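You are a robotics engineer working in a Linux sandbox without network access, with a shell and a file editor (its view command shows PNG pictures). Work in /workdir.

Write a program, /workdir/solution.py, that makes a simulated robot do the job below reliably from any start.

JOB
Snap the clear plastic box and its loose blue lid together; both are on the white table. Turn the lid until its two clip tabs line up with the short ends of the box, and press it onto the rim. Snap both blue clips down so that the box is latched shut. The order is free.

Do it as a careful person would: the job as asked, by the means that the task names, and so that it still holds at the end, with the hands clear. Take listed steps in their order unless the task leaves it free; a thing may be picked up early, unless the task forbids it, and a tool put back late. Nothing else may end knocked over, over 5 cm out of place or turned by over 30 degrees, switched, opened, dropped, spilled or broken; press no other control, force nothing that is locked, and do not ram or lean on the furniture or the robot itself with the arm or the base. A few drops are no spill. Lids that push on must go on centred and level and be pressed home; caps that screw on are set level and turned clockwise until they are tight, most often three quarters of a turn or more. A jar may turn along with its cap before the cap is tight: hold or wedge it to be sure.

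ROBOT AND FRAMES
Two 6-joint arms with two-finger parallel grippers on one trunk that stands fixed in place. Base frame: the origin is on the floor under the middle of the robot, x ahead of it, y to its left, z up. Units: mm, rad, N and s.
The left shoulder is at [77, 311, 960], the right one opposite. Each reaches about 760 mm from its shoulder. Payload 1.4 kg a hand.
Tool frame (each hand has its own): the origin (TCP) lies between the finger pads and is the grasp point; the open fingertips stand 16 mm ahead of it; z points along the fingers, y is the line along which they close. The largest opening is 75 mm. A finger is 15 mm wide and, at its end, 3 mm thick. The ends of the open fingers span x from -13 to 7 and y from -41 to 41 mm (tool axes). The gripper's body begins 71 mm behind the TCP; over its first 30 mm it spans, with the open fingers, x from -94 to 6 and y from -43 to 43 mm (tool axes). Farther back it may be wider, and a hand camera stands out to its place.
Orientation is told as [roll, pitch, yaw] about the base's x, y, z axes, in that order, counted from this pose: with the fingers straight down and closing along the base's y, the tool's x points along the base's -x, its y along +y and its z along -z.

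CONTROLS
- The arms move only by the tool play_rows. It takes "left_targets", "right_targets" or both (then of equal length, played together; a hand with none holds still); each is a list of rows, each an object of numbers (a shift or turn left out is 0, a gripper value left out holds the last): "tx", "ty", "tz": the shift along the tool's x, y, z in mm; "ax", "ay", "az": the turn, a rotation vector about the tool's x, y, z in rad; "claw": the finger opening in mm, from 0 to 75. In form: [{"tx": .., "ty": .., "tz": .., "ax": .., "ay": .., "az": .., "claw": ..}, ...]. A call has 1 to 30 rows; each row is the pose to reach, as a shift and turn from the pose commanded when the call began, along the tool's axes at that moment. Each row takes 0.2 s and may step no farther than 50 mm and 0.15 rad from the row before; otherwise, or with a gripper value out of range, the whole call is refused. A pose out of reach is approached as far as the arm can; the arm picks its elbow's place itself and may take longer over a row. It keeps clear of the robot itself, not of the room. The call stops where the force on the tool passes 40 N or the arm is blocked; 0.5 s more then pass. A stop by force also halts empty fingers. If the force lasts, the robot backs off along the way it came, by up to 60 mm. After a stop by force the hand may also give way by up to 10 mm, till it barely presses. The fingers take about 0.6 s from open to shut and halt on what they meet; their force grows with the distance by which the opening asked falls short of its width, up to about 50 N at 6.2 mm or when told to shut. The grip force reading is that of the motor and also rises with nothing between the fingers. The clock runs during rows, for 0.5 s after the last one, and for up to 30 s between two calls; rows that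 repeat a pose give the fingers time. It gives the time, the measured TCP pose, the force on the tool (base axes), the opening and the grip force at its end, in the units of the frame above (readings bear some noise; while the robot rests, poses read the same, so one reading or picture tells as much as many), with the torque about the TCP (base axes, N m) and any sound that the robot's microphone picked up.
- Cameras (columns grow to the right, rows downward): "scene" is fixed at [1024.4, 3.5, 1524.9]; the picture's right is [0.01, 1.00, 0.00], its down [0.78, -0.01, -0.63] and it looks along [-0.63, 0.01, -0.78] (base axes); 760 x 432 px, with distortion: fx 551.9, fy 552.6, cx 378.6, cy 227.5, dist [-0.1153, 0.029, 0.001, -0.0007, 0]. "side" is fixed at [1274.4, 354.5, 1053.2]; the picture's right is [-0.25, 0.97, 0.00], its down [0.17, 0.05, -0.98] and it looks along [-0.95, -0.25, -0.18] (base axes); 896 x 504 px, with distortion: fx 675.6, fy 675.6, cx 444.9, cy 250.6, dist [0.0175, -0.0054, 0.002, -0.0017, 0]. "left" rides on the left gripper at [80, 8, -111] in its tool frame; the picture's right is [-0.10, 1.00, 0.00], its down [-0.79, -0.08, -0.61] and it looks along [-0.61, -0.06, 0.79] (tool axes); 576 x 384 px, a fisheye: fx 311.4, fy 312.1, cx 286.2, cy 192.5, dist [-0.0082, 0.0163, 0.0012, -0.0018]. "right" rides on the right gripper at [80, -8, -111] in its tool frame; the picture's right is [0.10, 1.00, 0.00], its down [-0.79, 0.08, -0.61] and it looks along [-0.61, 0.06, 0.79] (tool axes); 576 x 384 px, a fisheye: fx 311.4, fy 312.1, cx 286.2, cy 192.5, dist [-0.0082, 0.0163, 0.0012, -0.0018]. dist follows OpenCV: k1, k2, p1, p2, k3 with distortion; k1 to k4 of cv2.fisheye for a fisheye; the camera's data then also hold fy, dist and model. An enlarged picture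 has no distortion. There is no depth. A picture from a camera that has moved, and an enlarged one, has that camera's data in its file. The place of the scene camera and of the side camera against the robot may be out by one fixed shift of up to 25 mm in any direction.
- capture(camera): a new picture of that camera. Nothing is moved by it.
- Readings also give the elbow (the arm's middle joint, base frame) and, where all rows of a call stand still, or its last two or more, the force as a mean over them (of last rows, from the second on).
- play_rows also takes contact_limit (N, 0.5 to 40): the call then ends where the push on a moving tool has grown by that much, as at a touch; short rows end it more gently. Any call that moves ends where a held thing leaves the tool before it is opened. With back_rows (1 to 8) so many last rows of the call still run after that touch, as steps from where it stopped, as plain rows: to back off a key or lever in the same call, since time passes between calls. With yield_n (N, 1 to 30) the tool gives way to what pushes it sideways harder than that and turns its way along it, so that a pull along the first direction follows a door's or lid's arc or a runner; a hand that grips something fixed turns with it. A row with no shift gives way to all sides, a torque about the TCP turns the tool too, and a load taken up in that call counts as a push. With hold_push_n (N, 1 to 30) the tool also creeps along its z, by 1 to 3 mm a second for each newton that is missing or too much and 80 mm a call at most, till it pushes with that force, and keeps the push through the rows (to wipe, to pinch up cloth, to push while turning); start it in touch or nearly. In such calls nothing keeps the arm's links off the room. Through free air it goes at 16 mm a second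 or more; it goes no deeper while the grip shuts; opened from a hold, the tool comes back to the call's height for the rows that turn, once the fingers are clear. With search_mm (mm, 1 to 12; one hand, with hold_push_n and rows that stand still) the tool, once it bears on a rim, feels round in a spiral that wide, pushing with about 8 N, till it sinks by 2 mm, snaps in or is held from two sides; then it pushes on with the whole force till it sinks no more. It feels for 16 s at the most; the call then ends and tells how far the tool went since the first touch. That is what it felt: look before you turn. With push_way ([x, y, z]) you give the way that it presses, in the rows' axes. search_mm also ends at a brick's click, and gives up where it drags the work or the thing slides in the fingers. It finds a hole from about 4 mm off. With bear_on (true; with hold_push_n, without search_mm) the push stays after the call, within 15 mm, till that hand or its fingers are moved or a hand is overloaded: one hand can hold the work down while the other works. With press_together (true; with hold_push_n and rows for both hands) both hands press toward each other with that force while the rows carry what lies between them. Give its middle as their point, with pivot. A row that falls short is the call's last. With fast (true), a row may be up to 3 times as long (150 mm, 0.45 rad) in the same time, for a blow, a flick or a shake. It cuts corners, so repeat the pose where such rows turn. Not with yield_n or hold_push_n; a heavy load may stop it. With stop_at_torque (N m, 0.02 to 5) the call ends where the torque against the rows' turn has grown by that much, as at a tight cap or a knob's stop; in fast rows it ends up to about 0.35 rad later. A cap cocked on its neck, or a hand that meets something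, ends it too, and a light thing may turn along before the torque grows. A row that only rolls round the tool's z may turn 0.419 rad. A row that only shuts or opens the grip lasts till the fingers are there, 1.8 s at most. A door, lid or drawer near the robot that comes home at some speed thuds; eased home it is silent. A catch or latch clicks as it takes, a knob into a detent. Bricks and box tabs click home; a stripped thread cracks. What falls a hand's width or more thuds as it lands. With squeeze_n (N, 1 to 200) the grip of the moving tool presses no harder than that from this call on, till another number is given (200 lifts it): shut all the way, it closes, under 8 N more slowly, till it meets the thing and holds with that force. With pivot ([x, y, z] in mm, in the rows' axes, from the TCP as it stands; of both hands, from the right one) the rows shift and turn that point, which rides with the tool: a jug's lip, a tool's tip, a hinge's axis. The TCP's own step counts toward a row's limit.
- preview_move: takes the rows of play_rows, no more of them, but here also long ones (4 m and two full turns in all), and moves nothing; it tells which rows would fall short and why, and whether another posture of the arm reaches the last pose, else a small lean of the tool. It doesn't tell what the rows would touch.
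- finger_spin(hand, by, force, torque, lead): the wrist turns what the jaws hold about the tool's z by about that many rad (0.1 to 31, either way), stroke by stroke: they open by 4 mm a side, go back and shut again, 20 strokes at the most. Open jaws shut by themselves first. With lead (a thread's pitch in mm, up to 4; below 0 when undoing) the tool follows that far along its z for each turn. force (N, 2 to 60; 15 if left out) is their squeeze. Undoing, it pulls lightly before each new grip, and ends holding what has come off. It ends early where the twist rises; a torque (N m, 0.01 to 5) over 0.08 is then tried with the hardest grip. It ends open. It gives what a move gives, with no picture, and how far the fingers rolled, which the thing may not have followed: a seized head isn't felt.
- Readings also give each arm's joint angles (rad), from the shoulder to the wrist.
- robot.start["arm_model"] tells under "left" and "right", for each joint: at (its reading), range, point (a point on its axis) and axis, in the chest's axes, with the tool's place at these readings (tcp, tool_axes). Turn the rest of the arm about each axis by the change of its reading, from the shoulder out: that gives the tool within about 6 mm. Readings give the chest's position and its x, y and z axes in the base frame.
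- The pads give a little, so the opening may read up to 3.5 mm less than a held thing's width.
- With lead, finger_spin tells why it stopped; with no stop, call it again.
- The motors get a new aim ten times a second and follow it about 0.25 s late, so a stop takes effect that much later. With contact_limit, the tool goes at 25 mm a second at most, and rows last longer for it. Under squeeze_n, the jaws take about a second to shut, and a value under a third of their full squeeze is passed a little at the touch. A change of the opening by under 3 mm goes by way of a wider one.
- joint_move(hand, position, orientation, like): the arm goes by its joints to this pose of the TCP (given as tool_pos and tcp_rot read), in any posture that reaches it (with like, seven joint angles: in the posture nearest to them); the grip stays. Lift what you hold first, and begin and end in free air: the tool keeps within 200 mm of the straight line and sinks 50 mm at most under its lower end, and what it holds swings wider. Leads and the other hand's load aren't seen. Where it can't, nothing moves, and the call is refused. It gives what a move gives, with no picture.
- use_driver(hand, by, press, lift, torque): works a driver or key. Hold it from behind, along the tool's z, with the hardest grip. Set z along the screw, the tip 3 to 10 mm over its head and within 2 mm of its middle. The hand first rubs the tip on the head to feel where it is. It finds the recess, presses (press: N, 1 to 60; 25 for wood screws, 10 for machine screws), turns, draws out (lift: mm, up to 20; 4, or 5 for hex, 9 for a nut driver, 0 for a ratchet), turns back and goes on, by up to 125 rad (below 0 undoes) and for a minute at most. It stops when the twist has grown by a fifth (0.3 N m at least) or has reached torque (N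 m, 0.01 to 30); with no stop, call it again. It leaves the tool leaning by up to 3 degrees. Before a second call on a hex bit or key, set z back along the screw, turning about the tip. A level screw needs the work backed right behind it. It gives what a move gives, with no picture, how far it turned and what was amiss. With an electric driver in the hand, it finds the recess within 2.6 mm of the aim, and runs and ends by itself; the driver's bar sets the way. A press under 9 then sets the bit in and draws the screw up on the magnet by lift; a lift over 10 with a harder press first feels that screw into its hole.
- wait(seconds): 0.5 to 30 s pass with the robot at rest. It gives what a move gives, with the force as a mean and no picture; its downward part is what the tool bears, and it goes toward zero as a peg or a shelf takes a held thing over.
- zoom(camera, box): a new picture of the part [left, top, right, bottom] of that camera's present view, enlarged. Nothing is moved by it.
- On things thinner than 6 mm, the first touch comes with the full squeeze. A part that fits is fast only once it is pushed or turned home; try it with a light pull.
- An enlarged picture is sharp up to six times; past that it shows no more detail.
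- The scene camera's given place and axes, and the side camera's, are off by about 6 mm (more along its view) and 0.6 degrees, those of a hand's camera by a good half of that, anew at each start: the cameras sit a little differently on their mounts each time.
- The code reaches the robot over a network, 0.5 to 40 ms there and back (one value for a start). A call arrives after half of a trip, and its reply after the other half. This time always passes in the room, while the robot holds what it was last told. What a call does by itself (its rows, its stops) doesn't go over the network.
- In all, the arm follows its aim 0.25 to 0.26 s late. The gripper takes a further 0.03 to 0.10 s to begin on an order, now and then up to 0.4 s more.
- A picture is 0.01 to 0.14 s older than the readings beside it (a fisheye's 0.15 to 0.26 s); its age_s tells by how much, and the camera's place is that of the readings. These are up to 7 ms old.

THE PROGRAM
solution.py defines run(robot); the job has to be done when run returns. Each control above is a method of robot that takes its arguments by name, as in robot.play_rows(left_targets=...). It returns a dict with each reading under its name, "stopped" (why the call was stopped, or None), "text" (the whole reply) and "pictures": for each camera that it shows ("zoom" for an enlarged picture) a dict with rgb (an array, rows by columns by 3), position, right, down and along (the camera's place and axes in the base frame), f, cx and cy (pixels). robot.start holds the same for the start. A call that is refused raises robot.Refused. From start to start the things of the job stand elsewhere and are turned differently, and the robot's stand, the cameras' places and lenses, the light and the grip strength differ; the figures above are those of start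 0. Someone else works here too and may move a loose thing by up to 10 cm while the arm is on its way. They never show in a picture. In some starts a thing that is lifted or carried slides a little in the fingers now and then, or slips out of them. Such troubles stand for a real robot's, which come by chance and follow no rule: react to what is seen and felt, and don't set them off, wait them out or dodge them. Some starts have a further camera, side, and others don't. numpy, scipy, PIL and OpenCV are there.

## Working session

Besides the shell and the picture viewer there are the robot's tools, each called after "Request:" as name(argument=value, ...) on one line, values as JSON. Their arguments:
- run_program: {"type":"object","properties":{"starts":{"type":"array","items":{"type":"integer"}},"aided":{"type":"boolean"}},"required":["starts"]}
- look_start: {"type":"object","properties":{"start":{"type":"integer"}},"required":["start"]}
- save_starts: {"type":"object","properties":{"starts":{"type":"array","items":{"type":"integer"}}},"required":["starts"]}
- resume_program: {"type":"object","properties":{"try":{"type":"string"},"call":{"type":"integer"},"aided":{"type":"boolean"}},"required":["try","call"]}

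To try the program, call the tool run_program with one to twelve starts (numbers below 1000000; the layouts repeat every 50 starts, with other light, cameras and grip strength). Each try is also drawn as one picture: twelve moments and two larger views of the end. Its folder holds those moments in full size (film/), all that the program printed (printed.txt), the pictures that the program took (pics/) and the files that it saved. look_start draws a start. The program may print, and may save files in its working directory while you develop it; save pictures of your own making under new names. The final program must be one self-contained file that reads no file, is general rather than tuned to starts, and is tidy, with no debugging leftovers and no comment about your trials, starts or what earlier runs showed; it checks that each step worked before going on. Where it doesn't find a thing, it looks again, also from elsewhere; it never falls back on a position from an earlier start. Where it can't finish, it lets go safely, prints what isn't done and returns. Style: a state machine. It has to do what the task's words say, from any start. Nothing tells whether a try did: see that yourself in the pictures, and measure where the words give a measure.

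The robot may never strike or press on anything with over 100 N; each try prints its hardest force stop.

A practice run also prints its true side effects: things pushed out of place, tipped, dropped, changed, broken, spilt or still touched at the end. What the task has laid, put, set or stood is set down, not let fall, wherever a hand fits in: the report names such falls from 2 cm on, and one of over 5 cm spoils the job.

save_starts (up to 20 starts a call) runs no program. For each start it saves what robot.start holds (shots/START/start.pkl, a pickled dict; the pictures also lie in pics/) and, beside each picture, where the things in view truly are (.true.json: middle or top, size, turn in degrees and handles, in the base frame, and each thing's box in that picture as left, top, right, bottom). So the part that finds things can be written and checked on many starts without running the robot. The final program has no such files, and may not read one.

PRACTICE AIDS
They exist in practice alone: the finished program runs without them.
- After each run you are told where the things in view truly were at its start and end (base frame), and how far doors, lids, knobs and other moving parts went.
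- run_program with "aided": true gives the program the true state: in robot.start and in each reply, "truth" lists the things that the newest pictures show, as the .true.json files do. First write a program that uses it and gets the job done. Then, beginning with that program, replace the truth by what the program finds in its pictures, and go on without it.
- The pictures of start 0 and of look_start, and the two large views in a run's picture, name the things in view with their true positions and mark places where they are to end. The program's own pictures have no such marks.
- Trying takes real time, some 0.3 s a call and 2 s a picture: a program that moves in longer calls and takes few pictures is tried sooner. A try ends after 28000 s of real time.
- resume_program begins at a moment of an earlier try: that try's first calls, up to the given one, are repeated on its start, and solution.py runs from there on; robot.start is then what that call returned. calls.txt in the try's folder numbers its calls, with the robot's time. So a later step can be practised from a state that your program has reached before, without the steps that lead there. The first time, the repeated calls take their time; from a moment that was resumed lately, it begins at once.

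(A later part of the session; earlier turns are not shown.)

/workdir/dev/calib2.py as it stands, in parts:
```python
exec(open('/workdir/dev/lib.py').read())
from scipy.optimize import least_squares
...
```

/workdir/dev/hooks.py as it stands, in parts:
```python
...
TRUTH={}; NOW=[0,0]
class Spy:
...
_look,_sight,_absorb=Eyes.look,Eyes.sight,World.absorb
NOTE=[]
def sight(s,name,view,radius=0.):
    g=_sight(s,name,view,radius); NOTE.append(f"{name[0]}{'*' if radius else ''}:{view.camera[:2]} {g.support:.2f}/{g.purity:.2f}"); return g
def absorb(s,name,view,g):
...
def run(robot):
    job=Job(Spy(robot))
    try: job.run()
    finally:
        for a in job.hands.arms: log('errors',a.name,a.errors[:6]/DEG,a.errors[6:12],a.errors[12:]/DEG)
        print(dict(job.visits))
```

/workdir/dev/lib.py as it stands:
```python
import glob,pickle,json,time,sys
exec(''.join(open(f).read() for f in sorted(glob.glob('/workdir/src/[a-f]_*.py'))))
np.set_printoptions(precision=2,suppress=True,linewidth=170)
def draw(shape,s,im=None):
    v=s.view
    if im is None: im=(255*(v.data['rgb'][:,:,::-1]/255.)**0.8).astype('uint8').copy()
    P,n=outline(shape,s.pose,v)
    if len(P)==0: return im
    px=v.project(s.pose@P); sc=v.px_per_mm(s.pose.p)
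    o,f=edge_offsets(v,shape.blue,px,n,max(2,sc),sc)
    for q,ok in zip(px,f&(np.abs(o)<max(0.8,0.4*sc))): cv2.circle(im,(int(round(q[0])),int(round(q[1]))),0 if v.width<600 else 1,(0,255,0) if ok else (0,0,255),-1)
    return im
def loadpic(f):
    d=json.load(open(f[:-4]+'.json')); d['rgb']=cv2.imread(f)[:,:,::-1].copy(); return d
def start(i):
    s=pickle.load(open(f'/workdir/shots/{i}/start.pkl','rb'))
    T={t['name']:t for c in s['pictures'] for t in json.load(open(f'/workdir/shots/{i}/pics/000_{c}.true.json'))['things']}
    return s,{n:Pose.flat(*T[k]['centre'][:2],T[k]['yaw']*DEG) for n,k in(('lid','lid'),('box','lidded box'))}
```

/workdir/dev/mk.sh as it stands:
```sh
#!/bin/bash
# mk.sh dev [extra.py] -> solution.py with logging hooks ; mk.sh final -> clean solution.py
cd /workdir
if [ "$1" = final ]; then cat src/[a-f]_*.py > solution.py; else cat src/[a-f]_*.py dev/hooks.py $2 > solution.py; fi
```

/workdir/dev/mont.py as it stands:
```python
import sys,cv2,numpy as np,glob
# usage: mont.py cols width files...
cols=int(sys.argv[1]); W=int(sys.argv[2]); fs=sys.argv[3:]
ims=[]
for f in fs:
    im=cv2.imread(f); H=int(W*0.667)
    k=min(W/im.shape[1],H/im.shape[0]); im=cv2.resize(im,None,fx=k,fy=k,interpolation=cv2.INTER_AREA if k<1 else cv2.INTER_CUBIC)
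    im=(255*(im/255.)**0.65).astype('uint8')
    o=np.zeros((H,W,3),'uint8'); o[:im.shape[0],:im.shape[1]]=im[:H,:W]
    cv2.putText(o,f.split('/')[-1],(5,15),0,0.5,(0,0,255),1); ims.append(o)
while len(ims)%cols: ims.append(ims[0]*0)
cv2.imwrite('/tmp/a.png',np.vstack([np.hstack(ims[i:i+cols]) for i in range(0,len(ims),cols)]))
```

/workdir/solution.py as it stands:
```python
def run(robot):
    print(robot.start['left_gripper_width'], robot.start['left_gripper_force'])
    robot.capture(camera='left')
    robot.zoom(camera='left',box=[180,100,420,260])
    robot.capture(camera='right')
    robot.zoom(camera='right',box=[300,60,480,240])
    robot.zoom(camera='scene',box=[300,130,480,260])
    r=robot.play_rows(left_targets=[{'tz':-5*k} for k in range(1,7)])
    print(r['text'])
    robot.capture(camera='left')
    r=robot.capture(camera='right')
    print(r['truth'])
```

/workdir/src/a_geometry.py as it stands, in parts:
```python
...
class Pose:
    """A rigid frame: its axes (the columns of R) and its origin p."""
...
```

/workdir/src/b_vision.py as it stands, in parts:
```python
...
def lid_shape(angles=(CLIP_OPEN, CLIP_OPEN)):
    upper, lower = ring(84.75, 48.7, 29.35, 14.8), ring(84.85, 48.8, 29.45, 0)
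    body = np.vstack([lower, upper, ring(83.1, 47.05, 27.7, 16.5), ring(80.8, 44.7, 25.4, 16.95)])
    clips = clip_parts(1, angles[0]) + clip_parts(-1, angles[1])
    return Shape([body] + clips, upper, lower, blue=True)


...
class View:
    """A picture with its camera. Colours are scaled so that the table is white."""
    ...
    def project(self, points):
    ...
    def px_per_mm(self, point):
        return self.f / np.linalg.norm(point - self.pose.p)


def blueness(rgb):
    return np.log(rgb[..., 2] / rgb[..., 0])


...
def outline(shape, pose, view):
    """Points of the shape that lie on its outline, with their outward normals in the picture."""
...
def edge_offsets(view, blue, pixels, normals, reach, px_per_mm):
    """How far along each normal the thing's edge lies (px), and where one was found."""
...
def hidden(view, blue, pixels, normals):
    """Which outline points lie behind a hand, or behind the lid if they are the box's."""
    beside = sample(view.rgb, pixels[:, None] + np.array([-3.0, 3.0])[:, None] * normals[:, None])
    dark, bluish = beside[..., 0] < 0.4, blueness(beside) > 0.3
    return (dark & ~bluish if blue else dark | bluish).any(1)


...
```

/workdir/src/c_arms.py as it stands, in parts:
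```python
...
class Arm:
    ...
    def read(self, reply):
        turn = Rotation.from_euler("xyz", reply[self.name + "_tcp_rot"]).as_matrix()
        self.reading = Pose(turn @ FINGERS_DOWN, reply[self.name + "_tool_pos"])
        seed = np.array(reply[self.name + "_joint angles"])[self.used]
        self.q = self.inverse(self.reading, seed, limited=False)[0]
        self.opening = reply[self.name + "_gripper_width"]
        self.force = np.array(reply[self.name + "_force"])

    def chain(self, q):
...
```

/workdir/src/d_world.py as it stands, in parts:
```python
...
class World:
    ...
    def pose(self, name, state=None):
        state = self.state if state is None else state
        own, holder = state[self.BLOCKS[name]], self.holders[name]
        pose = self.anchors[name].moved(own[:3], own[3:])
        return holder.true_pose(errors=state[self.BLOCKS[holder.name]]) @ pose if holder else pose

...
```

Request:
resume_program(try="runs/023_start2", call=24, aided=true)

```text
start 2: the program ran to its end; ended at 43 s after 8 calls; force stops 0; side effects: none; picture: runs/024_start2/film.png
truly, at the start (base frame, mm): lidded box middle [457.0, 96.0, 780.0], turned -92.0 degrees; right lid clip middle [570.0, -144.0, 775.0], turned to 98.6 degrees (shut 0.0, open 100.0); left lid clip middle [570.0, 43.0, 775.0], turned to 98.6 degrees (shut 0.0, open 100.0); lid middle [570.0, -50.0, 758.0], turned -90.0 degrees
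truly, at the end (base frame, mm): lidded box middle [455.0, 96.0, 780.0], turned -93.0 degrees; right lid clip middle [570.0, -144.0, 775.0], turned to 98.6 degrees (shut 0.0, open 100.0); left lid clip middle [570.0, 43.0, 775.0], turned to 98.6 degrees (shut 0.0, open 100.0); lid middle [570.0, -50.0, 758.0], turned -90.0 degrees
truly, parts that move: right lid clip turns from 0 (shut) to 100 (open) degrees: 98.6 at the start, 98.6 to 98.6 on the way, 98.6 at the end; left lid clip turns from 0 (shut) to 100 (open) degrees: 98.6 at the start, 98.6 to 98.6 on the way, 98.6 at the end
0.1 0.1
time: 42.8
left_tool_pos: [442.5, 104.6, 827.4]
left_tcp_rot: [0.005, 0.074, -1.721]
left_force: [0.1, 2.0, -2.9]
left_wrist_torque: [-0.03, -0.04, -0.08]
left_gripper_width: 0.1
left_gripper_force: 0.2
left_joint angles: [0.592, 0.812, 0.0, 1.312, 1.044, 1.639, -1.127]
left_elbow: [236.4, 182.8, 1142.0]
right_tool_pos: [268.1, -261.8, 950.7]
right_tcp_rot: [-0.012, -0.67, 0.993]
right_force: [2.0, -0.5, 0.4]
right_wrist_torque: [-0.05, 0.03, -0.05]
right_gripper_width: 74.9
right_gripper_force: 0.0
right_joint angles: [-0.108, -0.506, 0.0, 2.37, 0.922, 0.991, -0.988]
right_elbow: [-46.3, -286.1, 1187.8]
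left joints allow a turn about the tool's z of: [0.873, -3.316]
chest position: [0.1, 0.0, 960.0]
chest axes: [[1.0, 0.0, 0.0], [0.0, 1.0, 0.0], [0.0, 0.0, 1.0]]
[{'name': 'lidded box', 'centre': [455.0, 96.0, 780.0], 'size': [162.0, 90.0, 61.0], 'yaw': -93.0, 'tilt': 0, 'foot_top_z': [750.0, 811.0]}, {'name': 'right lid clip', 'centre': [570.0, -144.0, 775.0], 'handles': [[570.0, -151.0, 782.0]], 'moves': 'turns', 'axis': [-1.0, 0.0, 0.0], 'pivot': [570.0, -130.0, 768.0], 'now': 98.6, 'shut_open': [0.0, 100.0]}, {'name': 'left lid clip', 'centre': [570.0, 43.0, 775.0], 'handles': [[570.0, 51.0, 782.0]], 'moves': 'turns', 'axis': [1.0, 0.0, 0.0], 'pivot': [570.0, 30.0, 768.0], 'now': 98.6, 'shut_open': [0.0, 100.0]}, {'name': 'lid', 'centre': [570.0, -50.0, 758.0], 'size': [170.0, 98.0, 17.0], 'yaw': -90.0, 'tilt': 0, 'foot_top_z': [750.0, 767.0]}]
```

```bash
cd /workdir; ls runs/024_start2/pics; python3 dev/mont.py 3 500 $(ls runs/024_start2/pics/*.png | grep -v 000_ | head -6)
```

```text
030_left.json
030_left.png
031_zoom.json
031_zoom.png
032_right.json
032_right.png
033_zoom.json
033_zoom.png
034_zoom.json
034_zoom.png
036_left.json
036_left.png
037_right.json
037_right.png
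```

View /tmp/a.png

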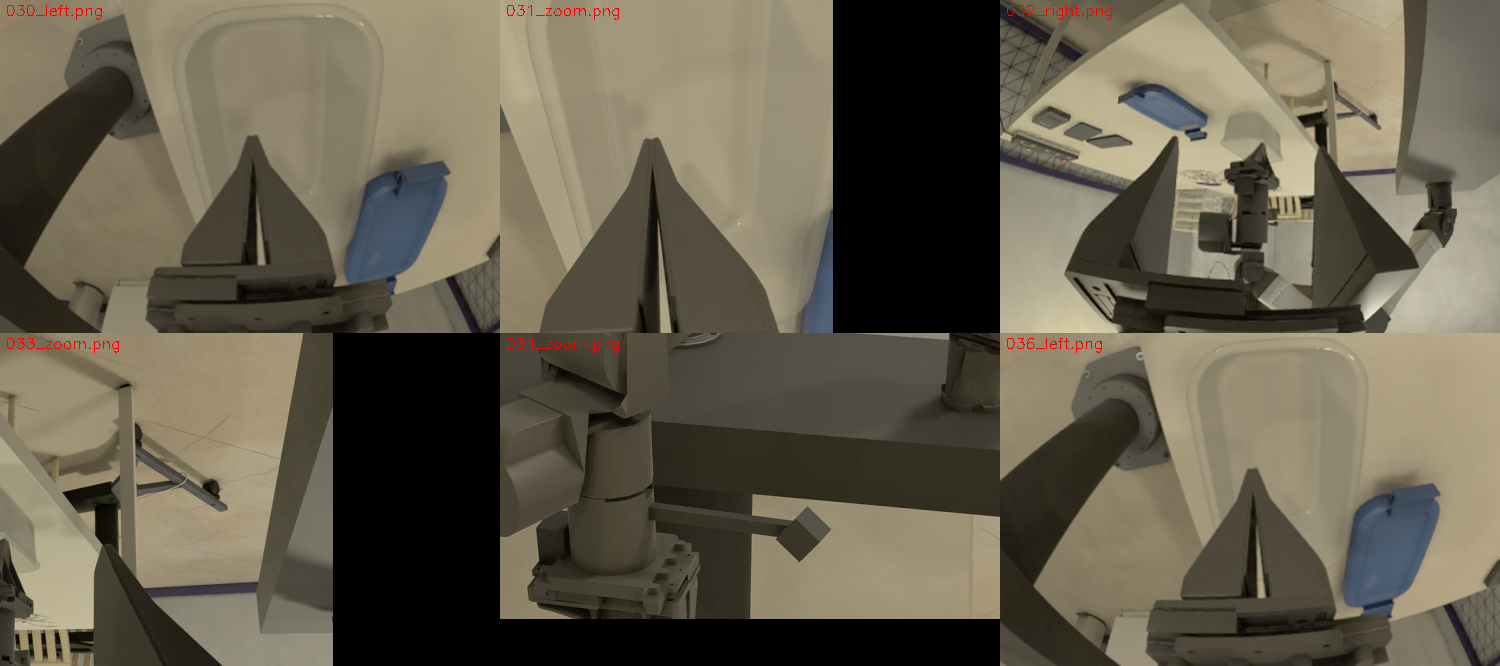

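```bash
cd /workdir; python3 - <<'E'
s=open('dev/hooks.py').read()
s=s.replace('''def sight(s,name,view,radius=0.):
    g=_sight(s,name,view,radius);''','''REC=[]; PICS={}; _find=find
def find(shape,view,expected,spread,radius=0.,*a,**k):
    g=_find(shape,view,expected,spread,radius,*a,**k)
    if not hasattr(view,'key'):
        view.key=len(PICS); PICS[view.key]=(view.camera,{**view.data,'rgb':cv2.imencode('.png',view.data['rgb'])[1].tobytes()})
    P=lambda p:(p.R,p.p)
    REC.append(dict(now=tuple(NOW),pic=view.key,shape='box' if not shape.blue else 'lid' if shape is LID else 'shut',cam=P(view.pose),expected=P(expected),spread=spread,radius=radius,pose=P(g.pose),support=g.support,purity=g.purity,truth=dict(TRUTH),est={n:P(JOB[0].world.pose(n)) for n in JOB[0].world.anchors}))
    return g
JOB=[]
def sight(s,name,view,radius=0.):
    g=_sight(s,name,view,radius);''')
s=s.replace('''    job=Job(Spy(robot))
''','''    job=Job(Spy(robot)); JOB.append(job)
''').replace('''    finally:
''','''    finally:
        pickle.dump((REC,PICS),open('rec.pkl','wb'))
''')
open('dev/hooks.py','w').write(s)
s=open('dev/lib.py').read()
a=s.index('def draw'); b=s.index('def loadpic')
s=s[:a]+'''def draw(shape,v,pose,im=None,col=None):
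    if im is None: im=(255*(v.data['rgb'][:,:,::-1]/255.)**0.8).astype('uint8').copy()
    P,n=outline(shape,pose,v)
    if len(P)==0: return im
    px=v.project(pose@P); sc=v.px_per_mm(pose.p)
    o,f=edge_offsets(v,shape.blue,px,n,max(2,sc),sc); hid=hidden(v,shape.blue,px,n)
    for q,ok,h in zip(px,f&(np.abs(o)<max(0.8,0.4*sc)),hid): cv2.circle(im,(int(round(q[0])),int(round(q[1]))),1 if col is None else 0,col or((0,255,0) if ok else (0,200,255) if h else (0,0,255)),-1)
    return im
SHAPES={'lid':LID,'box':BOX,'shut':lid_shape((0,0))}
def records(run):
    R,P=pickle.load(open(glob.glob(f'/workdir/runs/{run:03d}_*')[0]+'/rec.pkl','rb'))
    for r in R:
        r['camera']=P[r['pic']][0]; r['run']=run; r['P']=P
        for k in('cam','expected','pose'): r[k]=Pose(*r[k])
        r['est']={n:Pose(*p) for n,p in r['est'].items()}
    return R
def view_of(r):
    c,d=r['P'][r['pic']]; v=View(c,{**d,'rgb':cv2.imdecode(np.frombuffer(d['rgb'],'uint8'),1)}); v.pose=r['cam']; return v
def montage(ims,cols,w,labels=None):
    out=[]
    for i,im in enumerate(ims):
        h=w*2//3; k=min(w/im.shape[1],h/im.shape[0]); t=np.zeros((h,w,3),'uint8'); im=cv2.resize(im,None,fx=k,fy=k,interpolation=cv2.INTER_AREA if k<1 else cv2.INTER_CUBIC)[:h,:w]; t[:im.shape[0],:im.shape[1]]=im
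        if labels: cv2.putText(t,labels[i],(3,14),0,0.5,(255,0,255),1)
        out.append(t)
    while len(out)%cols: out.append(out[0]*0)
    cv2.imwrite('/tmp/a.png',np.vstack([np.hstack(out[i:i+cols]) for i in range(0,len(out),cols)]))
'''+s[b:]
open('dev/lib.py','w').write(s)
E
dev/mk.sh dev
```

```text
(no output)
```

Request:
run_program(starts=[2,0,3,11], aided=true)

```text
start 2: the program ran to its end; ended at 440 s after 287 calls; force stops 0; side effects: none; picture: runs/025_start2/film.png
truly, at the start (base frame, mm): lidded box middle [457.0, 96.0, 780.0], turned -92.0 degrees; right lid clip middle [570.0, -144.0, 775.0], turned to 98.6 degrees (shut 0.0, open 100.0); left lid clip middle [570.0, 43.0, 775.0], turned to 98.6 degrees (shut 0.0, open 100.0); lid middle [570.0, -50.0, 758.0], turned -90.0 degrees
truly, at the end (base frame, mm): lidded box middle [493.0, 68.0, 780.0], turned -89.0 degrees; right lid clip middle [494.0, -17.0, 804.0], turned to -0.0 degrees (shut 0.0, open 100.0); left lid clip middle [492.0, 153.0, 804.0], turned to -0.0 degrees (shut 0.0, open 100.0); lid middle [493.0, 68.0, 809.0], turned -90.0 degrees
truly, parts that move: right lid clip turns from 0 (shut) to 100 (open) degrees: 98.6 at the start, -0 to 98.6 on the way, -0 at the end; left lid clip turns from 0 (shut) to 100 (open) degrees: 98.6 at the start, -0 to 98.6 on the way, -0 at the end
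Done: the lid is on the box and both clips are shut.
{'begin': 1, 'survey': 6, 'move_lid': 1, 'move_box': 1, 'pick_lid': 1, 'set_lid': 5, 'press_lid': 1, 'snap_clips': 1, 'finish': 1}

start 0: the program ran to its end; ended at 382 s after 251 calls; force stops 0; side effects: none; picture: runs/025_start0/film.png
truly, at the start (base frame, mm): lidded box middle [637.0, 162.0, 780.0], turned 178.0 degrees; right lid clip middle [570.0, -144.0, 775.0], turned to 98.6 degrees (shut 0.0, open 100.0); left lid clip middle [570.0, 43.0, 775.0], turned to 98.6 degrees (shut 0.0, open 100.0); lid middle [570.0, -50.0, 758.0], turned -90.0 degrees
truly, at the end (base frame, mm): lidded box middle [505.0, 67.0, 780.0], turned 93.0 degrees; right lid clip middle [510.0, -17.0, 804.0], turned to -0.0 degrees (shut 0.0, open 100.0); left lid clip middle [501.0, 153.0, 804.0], turned to -0.0 degrees (shut 0.0, open 100.0); lid middle [505.0, 68.0, 809.0], turned -87.0 degrees
truly, parts that move: right lid clip turns from 0 (shut) to 100 (open) degrees: 98.6 at the start, -0 to 98.6 on the way, -0 at the end; left lid clip turns from 0 (shut) to 100 (open) degrees: 98.6 at the start, -0 to 98.6 on the way, -0 at the end
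Done: the lid is on the box and both clips are shut.
{'begin': 1, 'survey': 5, 'move_box': 1, 'pick_lid': 1, 'set_lid': 4, 'press_lid': 1, 'snap_clips': 1, 'finish': 1}

start 3: the program ran to its end; ended at 282 s after 169 calls; force stops 0; side effects: none; picture: runs/025_start3/film.png
truly, at the start (base frame, mm): lidded box middle [419.0, 194.0, 780.0], turned 92.0 degrees; right lid clip middle [520.0, -144.0, 775.0], turned to 98.6 degrees (shut 0.0, open 100.0); left lid clip middle [520.0, 43.0, 775.0], turned to 98.6 degrees (shut 0.0, open 100.0); lid middle [520.0, -50.0, 758.0], turned -90.0 degrees
truly, at the end (base frame, mm): lidded box middle [453.0, 31.0, 780.0], turned 91.0 degrees; right lid clip middle [454.0, -54.0, 804.0], turned to -0.0 degrees (shut 0.0, open 100.0); left lid clip middle [452.0, 116.0, 804.0], turned to -0.0 degrees (shut 0.0, open 100.0); lid middle [453.0, 31.0, 809.0], turned -89.0 degrees
truly, parts that move: right lid clip turns from 0 (shut) to 100 (open) degrees: 98.6 at the start, -0 to 98.6 on the way, -0 at the end; left lid clip turns from 0 (shut) to 100 (open) degrees: 98.6 at the start, -0 to 98.6 on the way, -0 at the end
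Done: the lid is on the box and both clips are shut.
{'begin': 1, 'survey': 6, 'move_lid': 1, 'move_box': 1, 'pick_lid': 1, 'set_lid': 1, 'press_lid': 1, 'snap_clips': 1, 'finish': 1}

start 11: the program ran to its end; ended at 105 s after 77 calls; force stops 10, the hardest at 40 N; side effects: none; picture: runs/025_start11/film.png
truly, at the start (base frame, mm): lidded box middle [431.0, 227.0, 780.0], turned 19.0 degrees; right lid clip middle [470.0, -144.0, 775.0], turned to 98.6 degrees (shut 0.0, open 100.0); left lid clip middle [470.0, 44.0, 775.0], turned to 98.6 degrees (shut 0.0, open 100.0); lid middle [470.0, -50.0, 758.0], turned -90.0 degrees
truly, at the end (base frame, mm): lidded box middle [431.0, 227.0, 780.0], turned 19.0 degrees; right lid clip middle [571.0, -194.0, 775.0], turned to 98.4 degrees (shut 0.0, open 100.0); left lid clip middle [569.0, -7.0, 775.0], turned to 98.4 degrees (shut 0.0, open 100.0); lid middle [570.0, -101.0, 758.0], turned -90.0 degrees; blue phone middle [803.0, -70.0, 754.0], turned 94.0 degrees; power bank middle [787.0, -177.0, 757.0], turned 88.0 degrees; black phone middle [794.0, 20.0, 754.0], turned 82.0 degrees
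truly, parts that move: right lid clip turns from 0 (shut) to 100 (open) degrees: 98.6 at the start, 98.4 to 98.6 on the way, 98.4 at the end; left lid clip turns from 0 (shut) to 100 (open) degrees: 98.6 at the start, 98.4 to 98.6 on the way, 98.4 at the end
move_lid was cut short: stopped in row 10 (right hand): the force on the tool passed its limit at 40 N (the readings are from after the stop); the commanded pose is now the measured one
recover was cut short: stopped in row 4 (right hand): the force on the tool passed its limit at 40 N (the readings are from after the stop); the commanded pose is now the measured one
recover was cut short: stopped in row 6 (right hand): the force on the tool passed its limit at 40 N (the readings are from after the stop); the commanded pose is now the measured one
recover was cut short: stopped in row 5 (right hand): the force on the tool passed its limit at 40 N (the readings are from after the stop); the commanded pose is now the measured one
recover was cut short: stopped in row 4 (right hand): the force on the tool passed its limit at 40 N (the readings are from after the stop); the commanded pose is now the measured one
recover was cut short: stopped in row 4 (right hand): the force on the tool passed its limit at 40 N (the readings are from after the stop); the commanded pose is now the measured one
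recover was cut short: stopped in row 6 (right hand): the force on the tool passed its limit at 40 N (the readings are from after the stop); the commanded pose is now the measured one
recover was cut short: stopped in row 5 (right hand): the force on the tool passed its limit at 40 N (the readings are from after the stop); the commanded pose is now the measured one
recover was cut short: stopped in row 4 (right hand): the force on the tool passed its limit at 40 N (the readings are from after the stop); the commanded pose is now the measured one
Not done: the lid isn't on the box, and the clips aren't shut.
give_up was cut short: stopped in row 4 (right hand): the force on the tool passed its limit at 40 N (the readings are from after the stop); the commanded pose is now the measured one
{'begin': 1, 'survey': 1, 'move_lid': 1, 'recover': 9, 'give_up': 1}
```

```bash
cd /workdir; cat runs/025_start11/log.txt | cut -c1-260 | head -30; grep -v '^  plan' runs/025_start0/log.txt | cut -c1-230
```

```text
  look [1.3, 5] ['box', 'lid'] 12.3s l*:sc 1.05/1.00 [0] l:si 1.03/0.93 [0] l:ri 0.60/0.90 [4] l:le 1.07/1.00 [2] b*:sc 1.07/0.97 [0] b:si 0.79/0.83 [1] b:ri 0.96/0.97 [1] b:le 0.59/1.00 [3]
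     est lid [469.7 -57.2 750. ] y-90.0 t0.0 | box [431.1 220.  750. ] y19.0 t0.0
     TRUE l 98.6 | lid [470.0, -50.0] y-90.0 t0 [750.0, 767.0] | lidded [431.0, 227.0] y19.0 t0 [750.0, 811.0] | r 98.6
SURVEY [16.1, 7]
  look [17.2, 12] ['box', 'lid'] 3.7s l:sc 1.06/0.99 [1] l:si 1.10/0.99 [1] l:ri 0.98/0.99 [2] l:le 1.05/0.97 [2] b:sc 1.01/0.99 [2] b:si 0.91/0.95 [3] b:ri 0.67/0.90 [2] b:le 1.02/1.00 [4]
     est lid [469.6 -56.5 749.9] y-90.0 t0.0 | box [431.1 220.9 750.1] y19.0 t0.1
     TRUE l 98.6 | lid [470.0, -50.0] y-90.0 t0 [750.0, 767.0] | lidded [431.0, 227.0] y19.0 t0 [750.0, 811.0] | r 98.6
MOVE_LID [17.2, 12]
  plan lid ('right', 'tip', array([ -0. , -43.3,  12.5]), 'z', array([ -0.,  -0., -10.]), 'x', array([ -0., -10.,   0.])) lift 12 0.2s
  plan lid ('right', 'tip', array([ -0. , -43.3,  12.5]), 'z', array([ -0.,  -0., -10.]), 'x', array([ -0., -10.,   0.])) lift 12 0.2s
  look [33.0, 20] ['lid'] 2.3s l:sc 1.00/0.97 [2] l:si 1.09/0.99 [1] l:ri 0.63/0.99 [3] l:le 1.00/0.99 [3]
     est lid [469.6 -55.8 749.9] y-90.0 t0.1 | box [430.7 221.5 750.1] y19.1 t0.1
     TRUE l 98.6 | lid [470.0, -50.0] y-90.0 t0 [750.0, 767.0] | lidded [431.0, 227.0] y19.0 t0 [750.0, 811.0] | r 98.6
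  grip right 0.0 -> 11.0 tip [425.3 -55.8 763.7] F [-0.1 -1.6  3.4]
  grip right 26.0 -> 25.9 tip [ 526.8 -104.9  764.7] F [ 2.8  1.4 -0.1]
   TEXT [55.0, 32] ['stops so far: 1, the hardest at 40 N', 'stopped in row 10 (right hand): the force on the tool passed its limit at 40 N (the readings are from after the stop); the commanded pose is now the measured one']
RECOVER [55.0, 32]
   TEXT [56.1, 33] ['stops so far: 1, the hardest at 40 N']
   TEXT [57.2, 34] ['stops so far: 1, the hardest at 40 N']
   TEXT [58.6, 35] ['stops so far: 1, the hardest at 40 N']
   TEXT [59.3, 36] ['stops so far: 1, the hardest at 40 N']
   TEXT [60.5, 37] ['stops so far: 2, the hardest at 40 N', 'stopped in row 4 (right hand): the force on the tool passed its limit at 40 N (the readings are from after the stop); the commanded pose is now the measured one']
RECOVER [60.5, 37]
   TEXT [61.7, 38] ['stops so far: 2, the hardest at 40 N']
   TEXT [62.8, 39] ['stops so far: 2, the hardest at 40 N']
   TEXT [63.9, 40] ['stops so far: 2, the hardest at 40 N']
   TEXT [64.7, 41] ['stops so far: 2, the hardest at 40 N']
   TEXT [66.2, 42] ['stops so far: 3, the hardest at 40 N', 'stopped in row 6 (right hand): the force on the tool passed its limit at 40 N (the readings are from after the stop); the commanded pose is now the measured one']
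RECOVER [66.2, 42]
   TEXT [67.4, 43] ['stops so far: 3, the hardest at 40 N']
  look [1.3, 5] ['box', 'lid'] 12.2s l*:sc 1.04/0.91 [1] l:si 1.10/0.99 [0] l:ri 0.59/0.94 [4] l:le 1.06/0.99 [2] b*:sc 1.02/0.98 [0] b:si 0.79/0.94 [1] b:ri 0.50/0.76 [1] b:le 0.38/0.96 [1]
     est lid [568.5 -51.4 749.9] y-89.8 t0.0 | box [635.2 161.  750.1] y-2.0 t0.0
     TRUE l 98.6 | lid [570.0, -50.0] y-90.0 t0 [750.0, 767.0] | lidded [637.0, 162.0] y178.0 t0 [750.0, 811.0] | r 98.6
SURVEY [16.1, 7]
  look [17.1, 12] ['box', 'lid'] 3.9s l:sc 0.99/0.94 [3] l:si 1.09/0.98 [1] l:ri 0.98/0.98 [1] l:le 1.08/0.98 [3] b:sc 1.01/1.00 [2] b:si 0.87/1.00 [3] b:ri 0.58/0.79 [2] b:le 0.90/1.00 [4]
     est lid [567.8 -52.9 749.9] y-90.0 t0.1 | box [635.  159.4 750.1] y-2.3 t0.0
     TRUE l 98.6 | lid [570.0, -50.0] y-90.0 t0 [750.0, 767.0] | lidded [637.0, 162.0] y178.0 t0 [750.0, 811.0] | r 98.6
MOVE_BOX [17.1, 12]
  look [40.6, 20] ['box'] 2.1s b:sc 0.99/1.00 [0] b:si 0.88/1.00 [2] b:ri 0.66/0.81 [12] b:le 0.99/1.00 [3]
     est lid [567.  -52.  749.9] y-90.0 t0.1 | box [634.2 160.5 750.1] y-2.3 t0.1
     TRUE l 98.6 | lid [570.0, -50.0] y-90.0 t0 [750.0, 767.0] | lidded [637.0, 162.0] y178.0 t0 [750.0, 811.0] | r 98.6
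  grip left 0.0 -> 7.3 tip [556.3 163.2 788.4] F [ 0.8 -0.5  1.7]
  grip left 30.0 -> 29.8 tip [454.2 109.8 788.9] F [ 1.9 -0.5  1.2]
SURVEY [81.3, 36]
  look [82.3, 41] ['box', 'lid'] 4.3s l:sc 0.97/0.91 [0] l:si 1.09/0.98 [1] l:ri 0.82/0.83 [1] l:le 0.64/0.59 b:sc 0.78/0.99 [0] b:si 0.61/0.95 [5] b:ri 0.83/0.97 [2] b:le 0.70/0.79 [23]
     est lid [565.9 -52.9 749.8] y-90.0 t0.0 | box [457.5  32.  750.1] y-88.6 t0.0
     TRUE l 98.6 | lid [570.0, -50.0] y-90.0 t0 [750.0, 767.0] | lidded [462.0, 35.0] y92.0 t0 [750.0, 811.0] | r 98.6
PICK_LID [82.3, 41]
  look [100.5, 49] ['lid'] 1.8s l:sc 0.95/0.91 [1] l:si 1.09/0.99 [1] l:ri 0.62/0.99 [1] l:le 0.63/0.60
     est lid [565.9 -52.9 749.8] y-90.0 t0.1 | box [457.5  31.9 750.1] y-88.6 t0.0
     TRUE l 98.6 | lid [570.0, -50.0] y-90.0 t0 [750.0, 767.0] | lidded [462.0, 35.0] y92.0 t0 [750.0, 811.0] | r 98.6
  grip right 0.0 -> 10.7 tip [524.3 -72.2 765.9] F [1.8 1.3 3.8]
  look [109.7, 59] ['box', 'lid'] 4.2s l:sc 0.89/0.91 [0] l:si 0.71/0.68 l:ri 0.70/0.93 [1] l:le 0.44/0.49 b:sc 0.63/1.00 [0] b:si 0.61/0.96 [5] b:ri 0.48/0.88 [2] b:le 0.70/0.78 [6]
     est lid [563.1 -54.3 754.3] y-90.5 t0.8 | box [457.7  32.  750.2] y-88.6 t0.1
     TRUE l 98.5 | lid [567.0, -51.0] y-90.0 t1 [753.0, 773.0] | lidded [462.0, 35.0] y92.0 t0 [750.0, 811.0] | r 98.4
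SET_LID [119.8, 61]
  look [126.0, 67] ['box', 'lid'] 4.6s l:sc 0.90/0.98 [1] l:si 0.71/0.86 [1] l:ri 0.81/0.94 [1] l:le 0.79/0.87 [17] b:sc 0.53/0.92 [1] b:si 0.74/0.95 [6] b:ri 0.08/1.00 b:le 0.63/0.88 [9]
     est lid [448.2  20.6 829.8] y-88.4 t7.8 | box [457.5  32.2 750.3] y-88.5 t0.1
     TRUE l 98.4 | lid [452.0, 23.0] y-88.0 t8 [819.0, 857.0] | lidded [462.0, 35.0] y92.0 t0 [750.0, 811.0] | r 98.3
  look [156.3, 96] ['box', 'lid'] 4.6s l:sc 0.88/0.96 [1] l:si 0.83/0.82 [2] l:ri 0.87/0.93 [5] l:le 0.82/0.94 [15] b:sc 0.33/0.82 [0] b:si 0.44/0.84 [3] b:ri 0.23/1.00 [4] b:le 0.55/0.99 [3]
     est lid [468.4  41.3 809. ] y-88.3 t2.0 | box [468.2  41.1 750. ] y-87.8 t0.0
     TRUE l 98.2 | lid [471.0, 45.0] y-88.0 t2 [807.0, 828.0] | lidded [472.0, 44.0] y92.0 t0 [750.0, 811.0] | r 98.1
SET_LID [162.8, 97]
  look [167.0, 103] ['box', 'lid'] 4.3s l:sc 0.90/0.99 [1] l:si 0.68/0.83 [4] l:ri 0.87/0.94 [2] l:le 0.75/0.83 [5] b:sc 0.50/0.92 [10] b:si 0.51/0.67 b:ri 0.08/1.00 b:le 0.69/1.00 [6]
     est lid [458.2  32.2 828.4] y-87.2 t7.7 | box [468.1  41.  750. ] y-87.7 t0.0
     TRUE l 98.1 | lid [461.0, 35.0] y-87.0 t8 [818.0, 856.0] | lidded [471.0, 43.0] y92.0 t0 [750.0, 811.0] | r 98.0
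  look [194.2, 129] ['box', 'lid'] 4.4s l:sc 0.88/0.92 [0] l:si 0.83/0.81 [3] l:ri 0.88/0.93 [0] l:le 0.86/1.00 [6] b:sc 0.33/0.83 [1] b:si 0.43/0.83 [3] b:ri 0.22/0.98 [7] b:le 0.54/0.99 [2]
     est lid [480.7  49.8 808.8] y-87.9 t2.0 | box [480.6  49.5 749.9] y-87.3 t0.0
     TRUE l 97.9 | lid [484.0, 53.0] y-88.0 t2 [807.0, 828.0] | lidded [484.0, 53.0] y93.0 t0 [750.0, 811.0] | r 97.8
SET_LID [200.5, 130]
  look [204.8, 136] ['box', 'lid'] 4.0s l:sc 0.86/0.94 [2] l:si 0.67/0.87 [2] l:ri 0.87/0.92 [2] l:le 0.65/0.85 [5] b:sc 0.49/0.91 [24] b:si 0.48/0.67 b:ri 0.05/0.71 b:le 0.68/1.00 [12]
     est lid [470.2  40.7 827.8] y-87.1 t7.8 | box [480.1  49.2 749.9] y-87.3 t0.0
     TRUE l 97.8 | lid [472.0, 43.0] y-87.0 t8 [817.0, 855.0] | lidded [482.0, 51.0] y93.0 t0 [750.0, 811.0] | r 97.7
  look [230.0, 160] ['box', 'lid'] 4.6s l:sc 0.96/0.93 [0] l:si 0.80/0.84 [2] l:ri 0.84/0.89 [1] l:le 0.87/1.00 [4] b:sc 0.27/0.55 b:si 0.44/0.83 [1] b:ri 0.27/0.84 [192!] b:le 0.47/0.85 [2]
     est lid [492.2  58.6 809.3] y-87.6 t1.6 | box [492.6  58.6 750.1] y-86.3 t0.0
     TRUE l 97.6 | lid [495.0, 61.0] y-88.0 t1 [808.0, 828.0] | lidded [496.0, 61.0] y93.0 t0 [750.0, 811.0] | r 97.5
SET_LID [236.4, 161]
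  look [240.6, 167] ['box', 'lid'] 5.2s l:sc 0.89/0.93 [1] l:si 0.66/0.84 [1] l:ri 0.84/0.90 [0] l:le 0.61/0.82 [2] b:sc 0.49/0.91 [35] b:si 0.54/0.73 [35!] b:ri 0.04/0.82 b:le 0.69/1.00 [14]
     est lid [482.9  49.9 828.7] y-86.0 t7.8 | box [491.6  57.7 750. ] y-86.2 t0.0
     TRUE l 97.5 | lid [485.0, 51.0] y-86.0 t8 [818.0, 857.0] | lidded [494.0, 59.0] y94.0 t0 [750.0, 811.0] | r 97.4
  look [266.7, 190] ['box', 'lid'] 5.4s l:sc 0.93/0.91 [0] l:si 0.80/0.80 [3] l:ri 0.78/0.82 [0] l:le 0.81/0.92 [3] b:sc 0.25/0.67 b:si 0.41/0.80 [1] b:ri 0.11/0.90 b:le 0.44/0.84 [2]
     est lid [500.   66.  800.6] y-86.4 t0.3 | box [500.1  65.6 749.7] y-86.7 t0.0
     TRUE l 97.3 | lid [503.0, 68.0] y-86.0 t0 [800.0, 818.0] | lidded [503.0, 68.0] y94.0 t0 [750.0, 811.0] | r 97.2
   TEXT [274.4, 192] ['heard: snap']
  grip right 26.0 -> 25.7 tip [458.6  44.7 817.3] F [-0.4  0.6  1.5]
SURVEY [286.5, 196]
  look [287.5, 201] ['box', 'lid'] 4.9s l:sc 0.98/0.91 [0] l:si 0.83/0.89 [1] l:ri 1.03/0.93 [3] l:le 0.93/0.89 [2] b:sc 0.46/0.64 b:si 0.42/0.79 [3] b:ri 0.45/0.88 [16] b:le 0.51/0.98 [1]
     est lid [500.2  65.9 800.2] y-86.5 t0.2 | box [499.9  65.7 749.7] y-86.8 t0.1
     TRUE l 97.3 | lid [503.0, 68.0] y-86.0 t0 [800.0, 817.0] | lidded [503.0, 68.0] y94.0 t0 [750.0, 811.0] | r 97.1
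  clips [False, False]
PRESS_LID [287.5, 201]
SURVEY [320.1, 213]
  look [321.1, 218] ['box', 'lid'] 3.8s l:sc 0.97/0.90 [1] l:si 0.83/0.80 [2] l:ri 1.02/0.93 [1] l:le 0.93/0.89 [8] b:sc 0.45/0.61 b:si 0.41/0.77 [2] b:ri 0.43/0.87 [11] b:le 0.51/0.98 [4]
     est lid [500.6  66.  800.2] y-86.4 t0.2 | box [500.8  66.  750. ] y-86.2 t0.0
     TRUE l 97.3 | lid [503.0, 68.0] y-86.0 t0 [800.0, 817.0] | lidded [503.0, 68.0] y94.0 t0 [750.0, 811.0] | r 97.1
  clips [False, False]
SNAP_CLIPS [321.1, 218]
  look [343.8, 228] ['lid'] 2.2s l:sc 0.95/0.92 [2] l:si 0.83/0.80 [1] l:ri 1.05/0.97 [1] l:le 1.05/0.97 [3]
     est lid [500.4  66.  800.2] y-86.4 t0.2 | box [500.6  66.  750. ] y-86.4 t0.0
     TRUE l 97.3 | lid [503.0, 68.0] y-86.0 t0 [800.0, 817.0] | lidded [503.0, 68.0] y94.0 t0 [750.0, 811.0] | r 97.1
   TEXT [357.2, 237] ['heard: click, click']
SURVEY [380.4, 246]
  look [381.4, 251] ['box', 'lid'] 4.9s l:sc 1.01/0.87 [3] l:si 0.73/0.69 l:ri 0.76/0.67 l:le 0.77/0.71 [1] b:sc 0.39/0.65 b:si 0.42/0.82 [2] b:ri 0.44/0.94 [5] b:le 0.47/0.98 [3]
     est lid [501.9  66.1 800.2] y-86.8 t0.2 | box [502.1  65.5 749.7] y-86.9 t0.0
     TRUE l -0.0 | lid [505.0, 68.0] y-87.0 t0 [800.0, 817.0] | lidded [505.0, 67.0] y93.0 t0 [750.0, 811.0] | r -0.0
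  clips [True, True]
FINISH [381.4, 251]
errors left [-0.3 -0.4 -1.1 -4.1  0.1 -0.6] [-7.1 -1.  -2.4  2.9 -1.2 -3. ] [-0.1  0.   0.1]
errors right [ 0.6  0.4 -0.3 -1.5  2.7  4.7] [-5.2 -2.4 -0.7 -0.6  0.3 -0.4] [ 0.3 -0.2  0.1]
```

View /workdir/runs/025_start11/film.png

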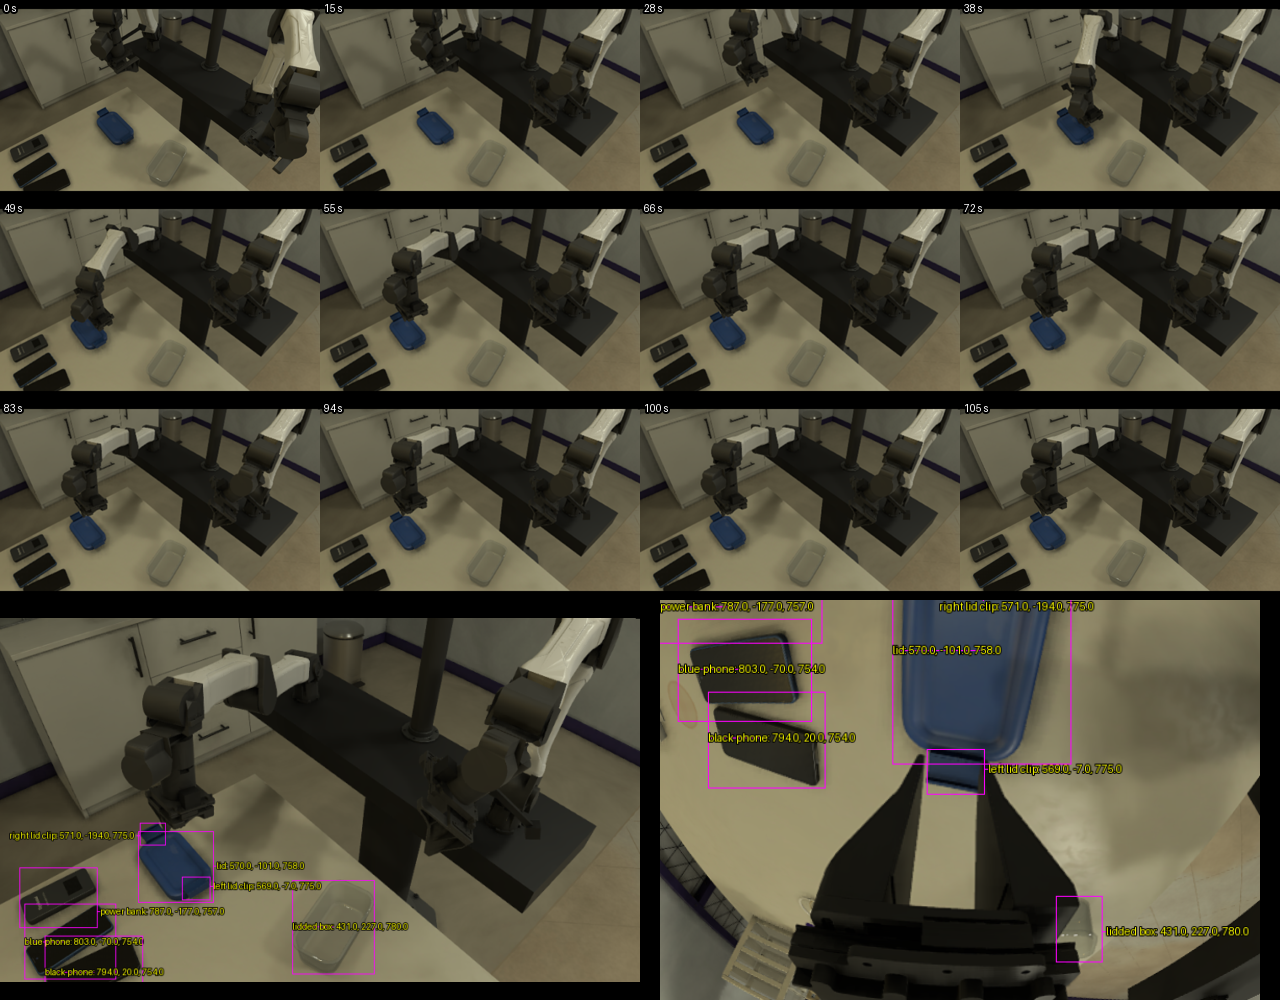

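```bash
cd /workdir; sed -i "s|def records(run):|def records(run):|; s|glob.glob(f'/workdir/runs/{run:03d}_\*')\[0\]+'/rec.pkl'|f'/workdir/runs/{run}/rec.pkl'|" dev/lib.py
cat > /tmp/t.py <<'E'
exec(open('/workdir/dev/lib.py').read())
s,T=start(11)
a=Arm('right',s); print(a.limits)
for q2 in (0.35,0.5,0.6,0.7,0.8,1.0,1.3):
    q=a.ahead.copy(); q[1]=1.0; q[2]=q2; q[3]=1.2
    pose,axes,points=a.chain(q)
    J=np.vstack([np.cross(axes,pose.p-points).T,axes.T])
    F=np.linalg.inv(J.T)[:3]*(FRICTION_LAG*STIFFNESS)
    print(q2,np.linalg.norm(points[3]-points[1]).round(),np.linalg.norm(F,axis=0))
print(a.points,a.axes,a.at)
R=records('025_start2')+records('025_start0')+records('025_start3')
bad=[r for r in R if r['shape']=='box' and 0.55<r['purity']<0.8 and r['support']>0.4]
print(len(bad))
bad=bad[:12]
montage([draw(BOX,view_of(r),r['pose']) for r in bad],4,480,[f"{r['run']} {r['now'][1]} {r['camera']} {r['support']:.2f}/{r['purity']:.2f}" for r in bad])
E
python3 /tmp/t.py
```

```text
[[-2.53 -1.49  0.38 -1.49  0.08 -2.01]
 [ 2.97  2.01  2.7   1.49  3.06  2.01]]
0.35 516.0 [ 0.47 33.07 50.68  1.8   0.07  0.1 ]
0.5 512.0 [ 0.47 14.13 21.51  0.77  0.05  0.11]
0.6 508.0 [ 0.47 10.32 15.58  0.56  0.04  0.11]
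0.7 503.0 [ 0.47  8.19 12.24  0.45  0.03  0.11]
0.8 496.0 [ 0.48  6.84 10.09  0.37  0.02  0.12]
1.0 479.0 [0.49 5.28 7.52 0.29 0.01 0.12]
1.3 446.0 [0.55 4.17 5.52 0.23 0.05 0.13]
[[  60.1 -300.   919.1]
 [  76.6 -288.7  960. ]
 [ 154.1 -236.2 1206.9]
 [ 362.8  -94.5 1209.4]
 [ 396.2  -71.9 1135.9]
 [ 363.7  -93.5 1100.1]] [[ 0.    0.    1.  ]
 [-0.56  0.83  0.  ]
 [-0.56  0.83  0.  ]
 [-0.56  0.83  0.  ]
 [-0.83 -0.56 -0.01]
 [ 0.    0.01 -1.  ]] [0.6  0.36 1.44 1.33 1.56 0.61]
16
```

View /tmp/a.png

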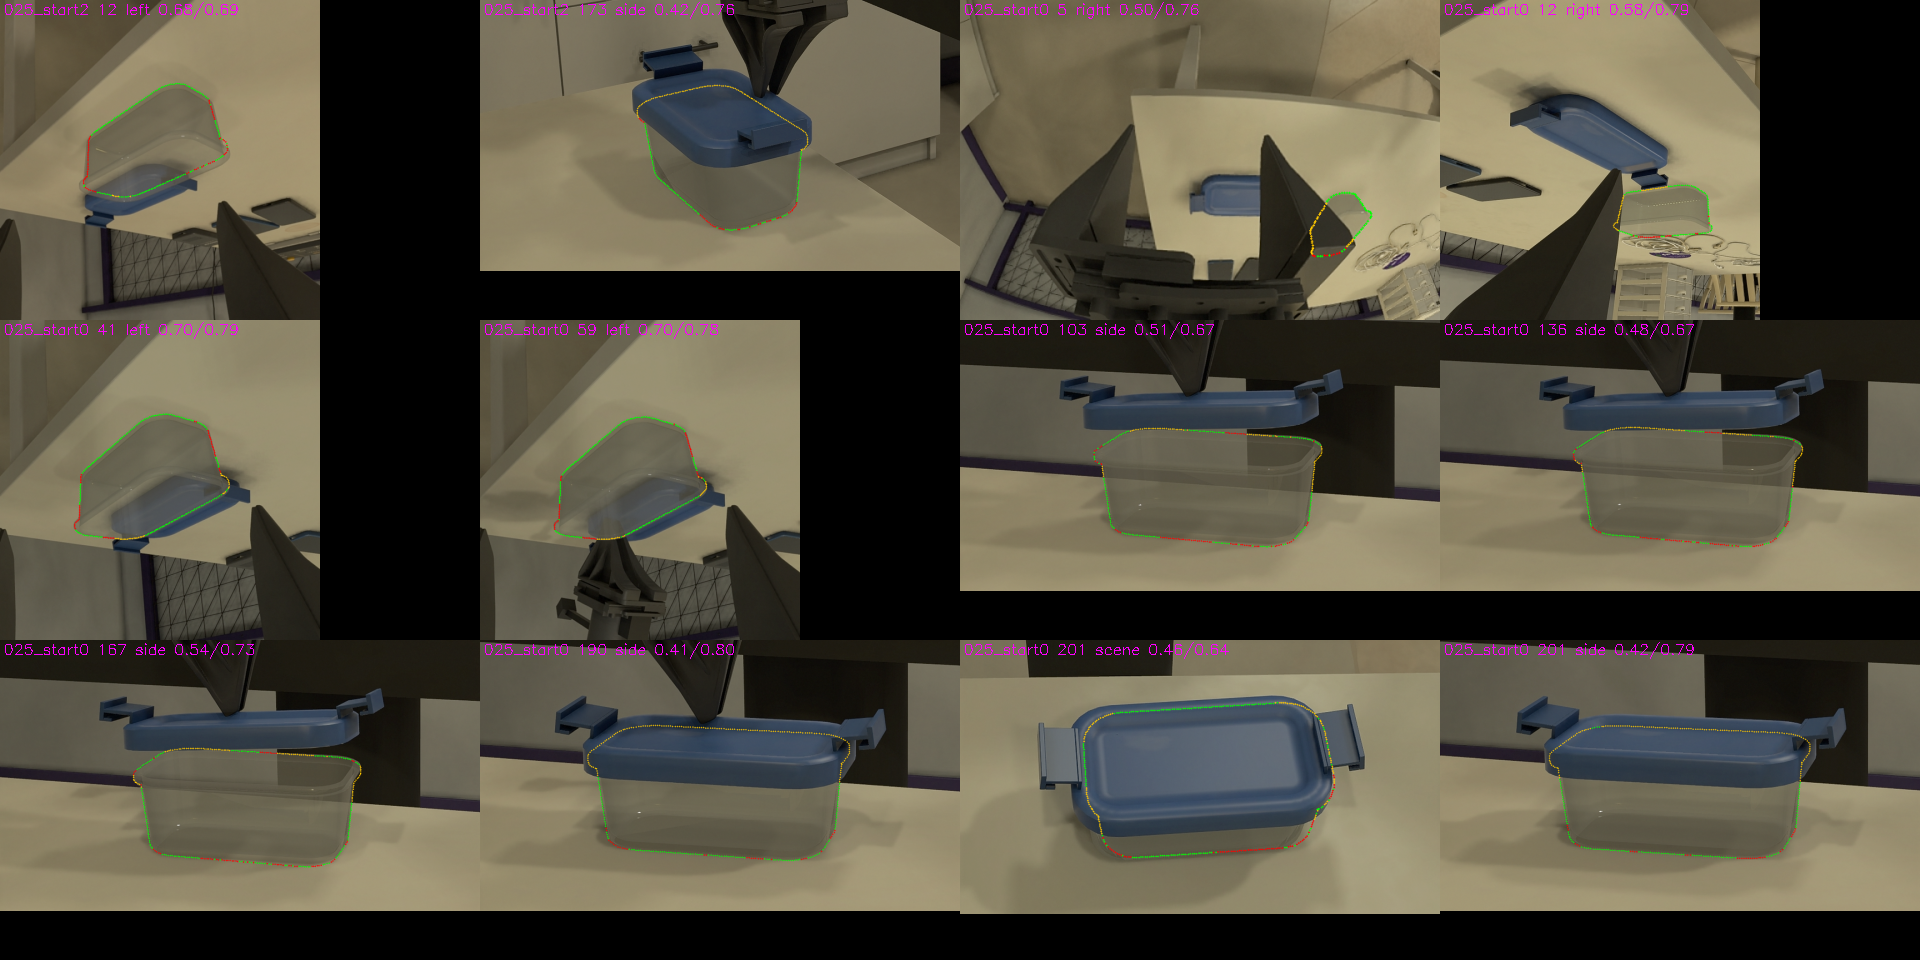

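```bash
cd /workdir; cat > /tmp/t.py <<'E'
exec(open('/workdir/dev/lib.py').read())
R=records('025_start2')+records('025_start0')+records('025_start3')
ims=[];lab=[]
for r in [r for r in R if r['shape']=='box' and r['camera']=='left' and r['now'][1] in(12,41)][:4]:
    v=view_of(r); b=cv2.GaussianBlur(blueness(v.rgb),(0,0),1)
    ims.append(cv2.applyColorMap(np.clip((b+0.1)/0.7*255,0,255).astype('uint8'),cv2.COLORMAP_TURBO)); lab.append('-0.1..0.6')
for r in [r for r in R if r['shape']=='shut'][:8]:
    ims.append(draw(SHAPES['shut'],view_of(r),r['pose'])); lab.append(f"{r['run']} {r['camera']} {r['support']:.2f}/{r['purity']:.2f}")
montage(ims,4,480,lab)
E
python3 /tmp/t.py
```

```text
(no output)
```

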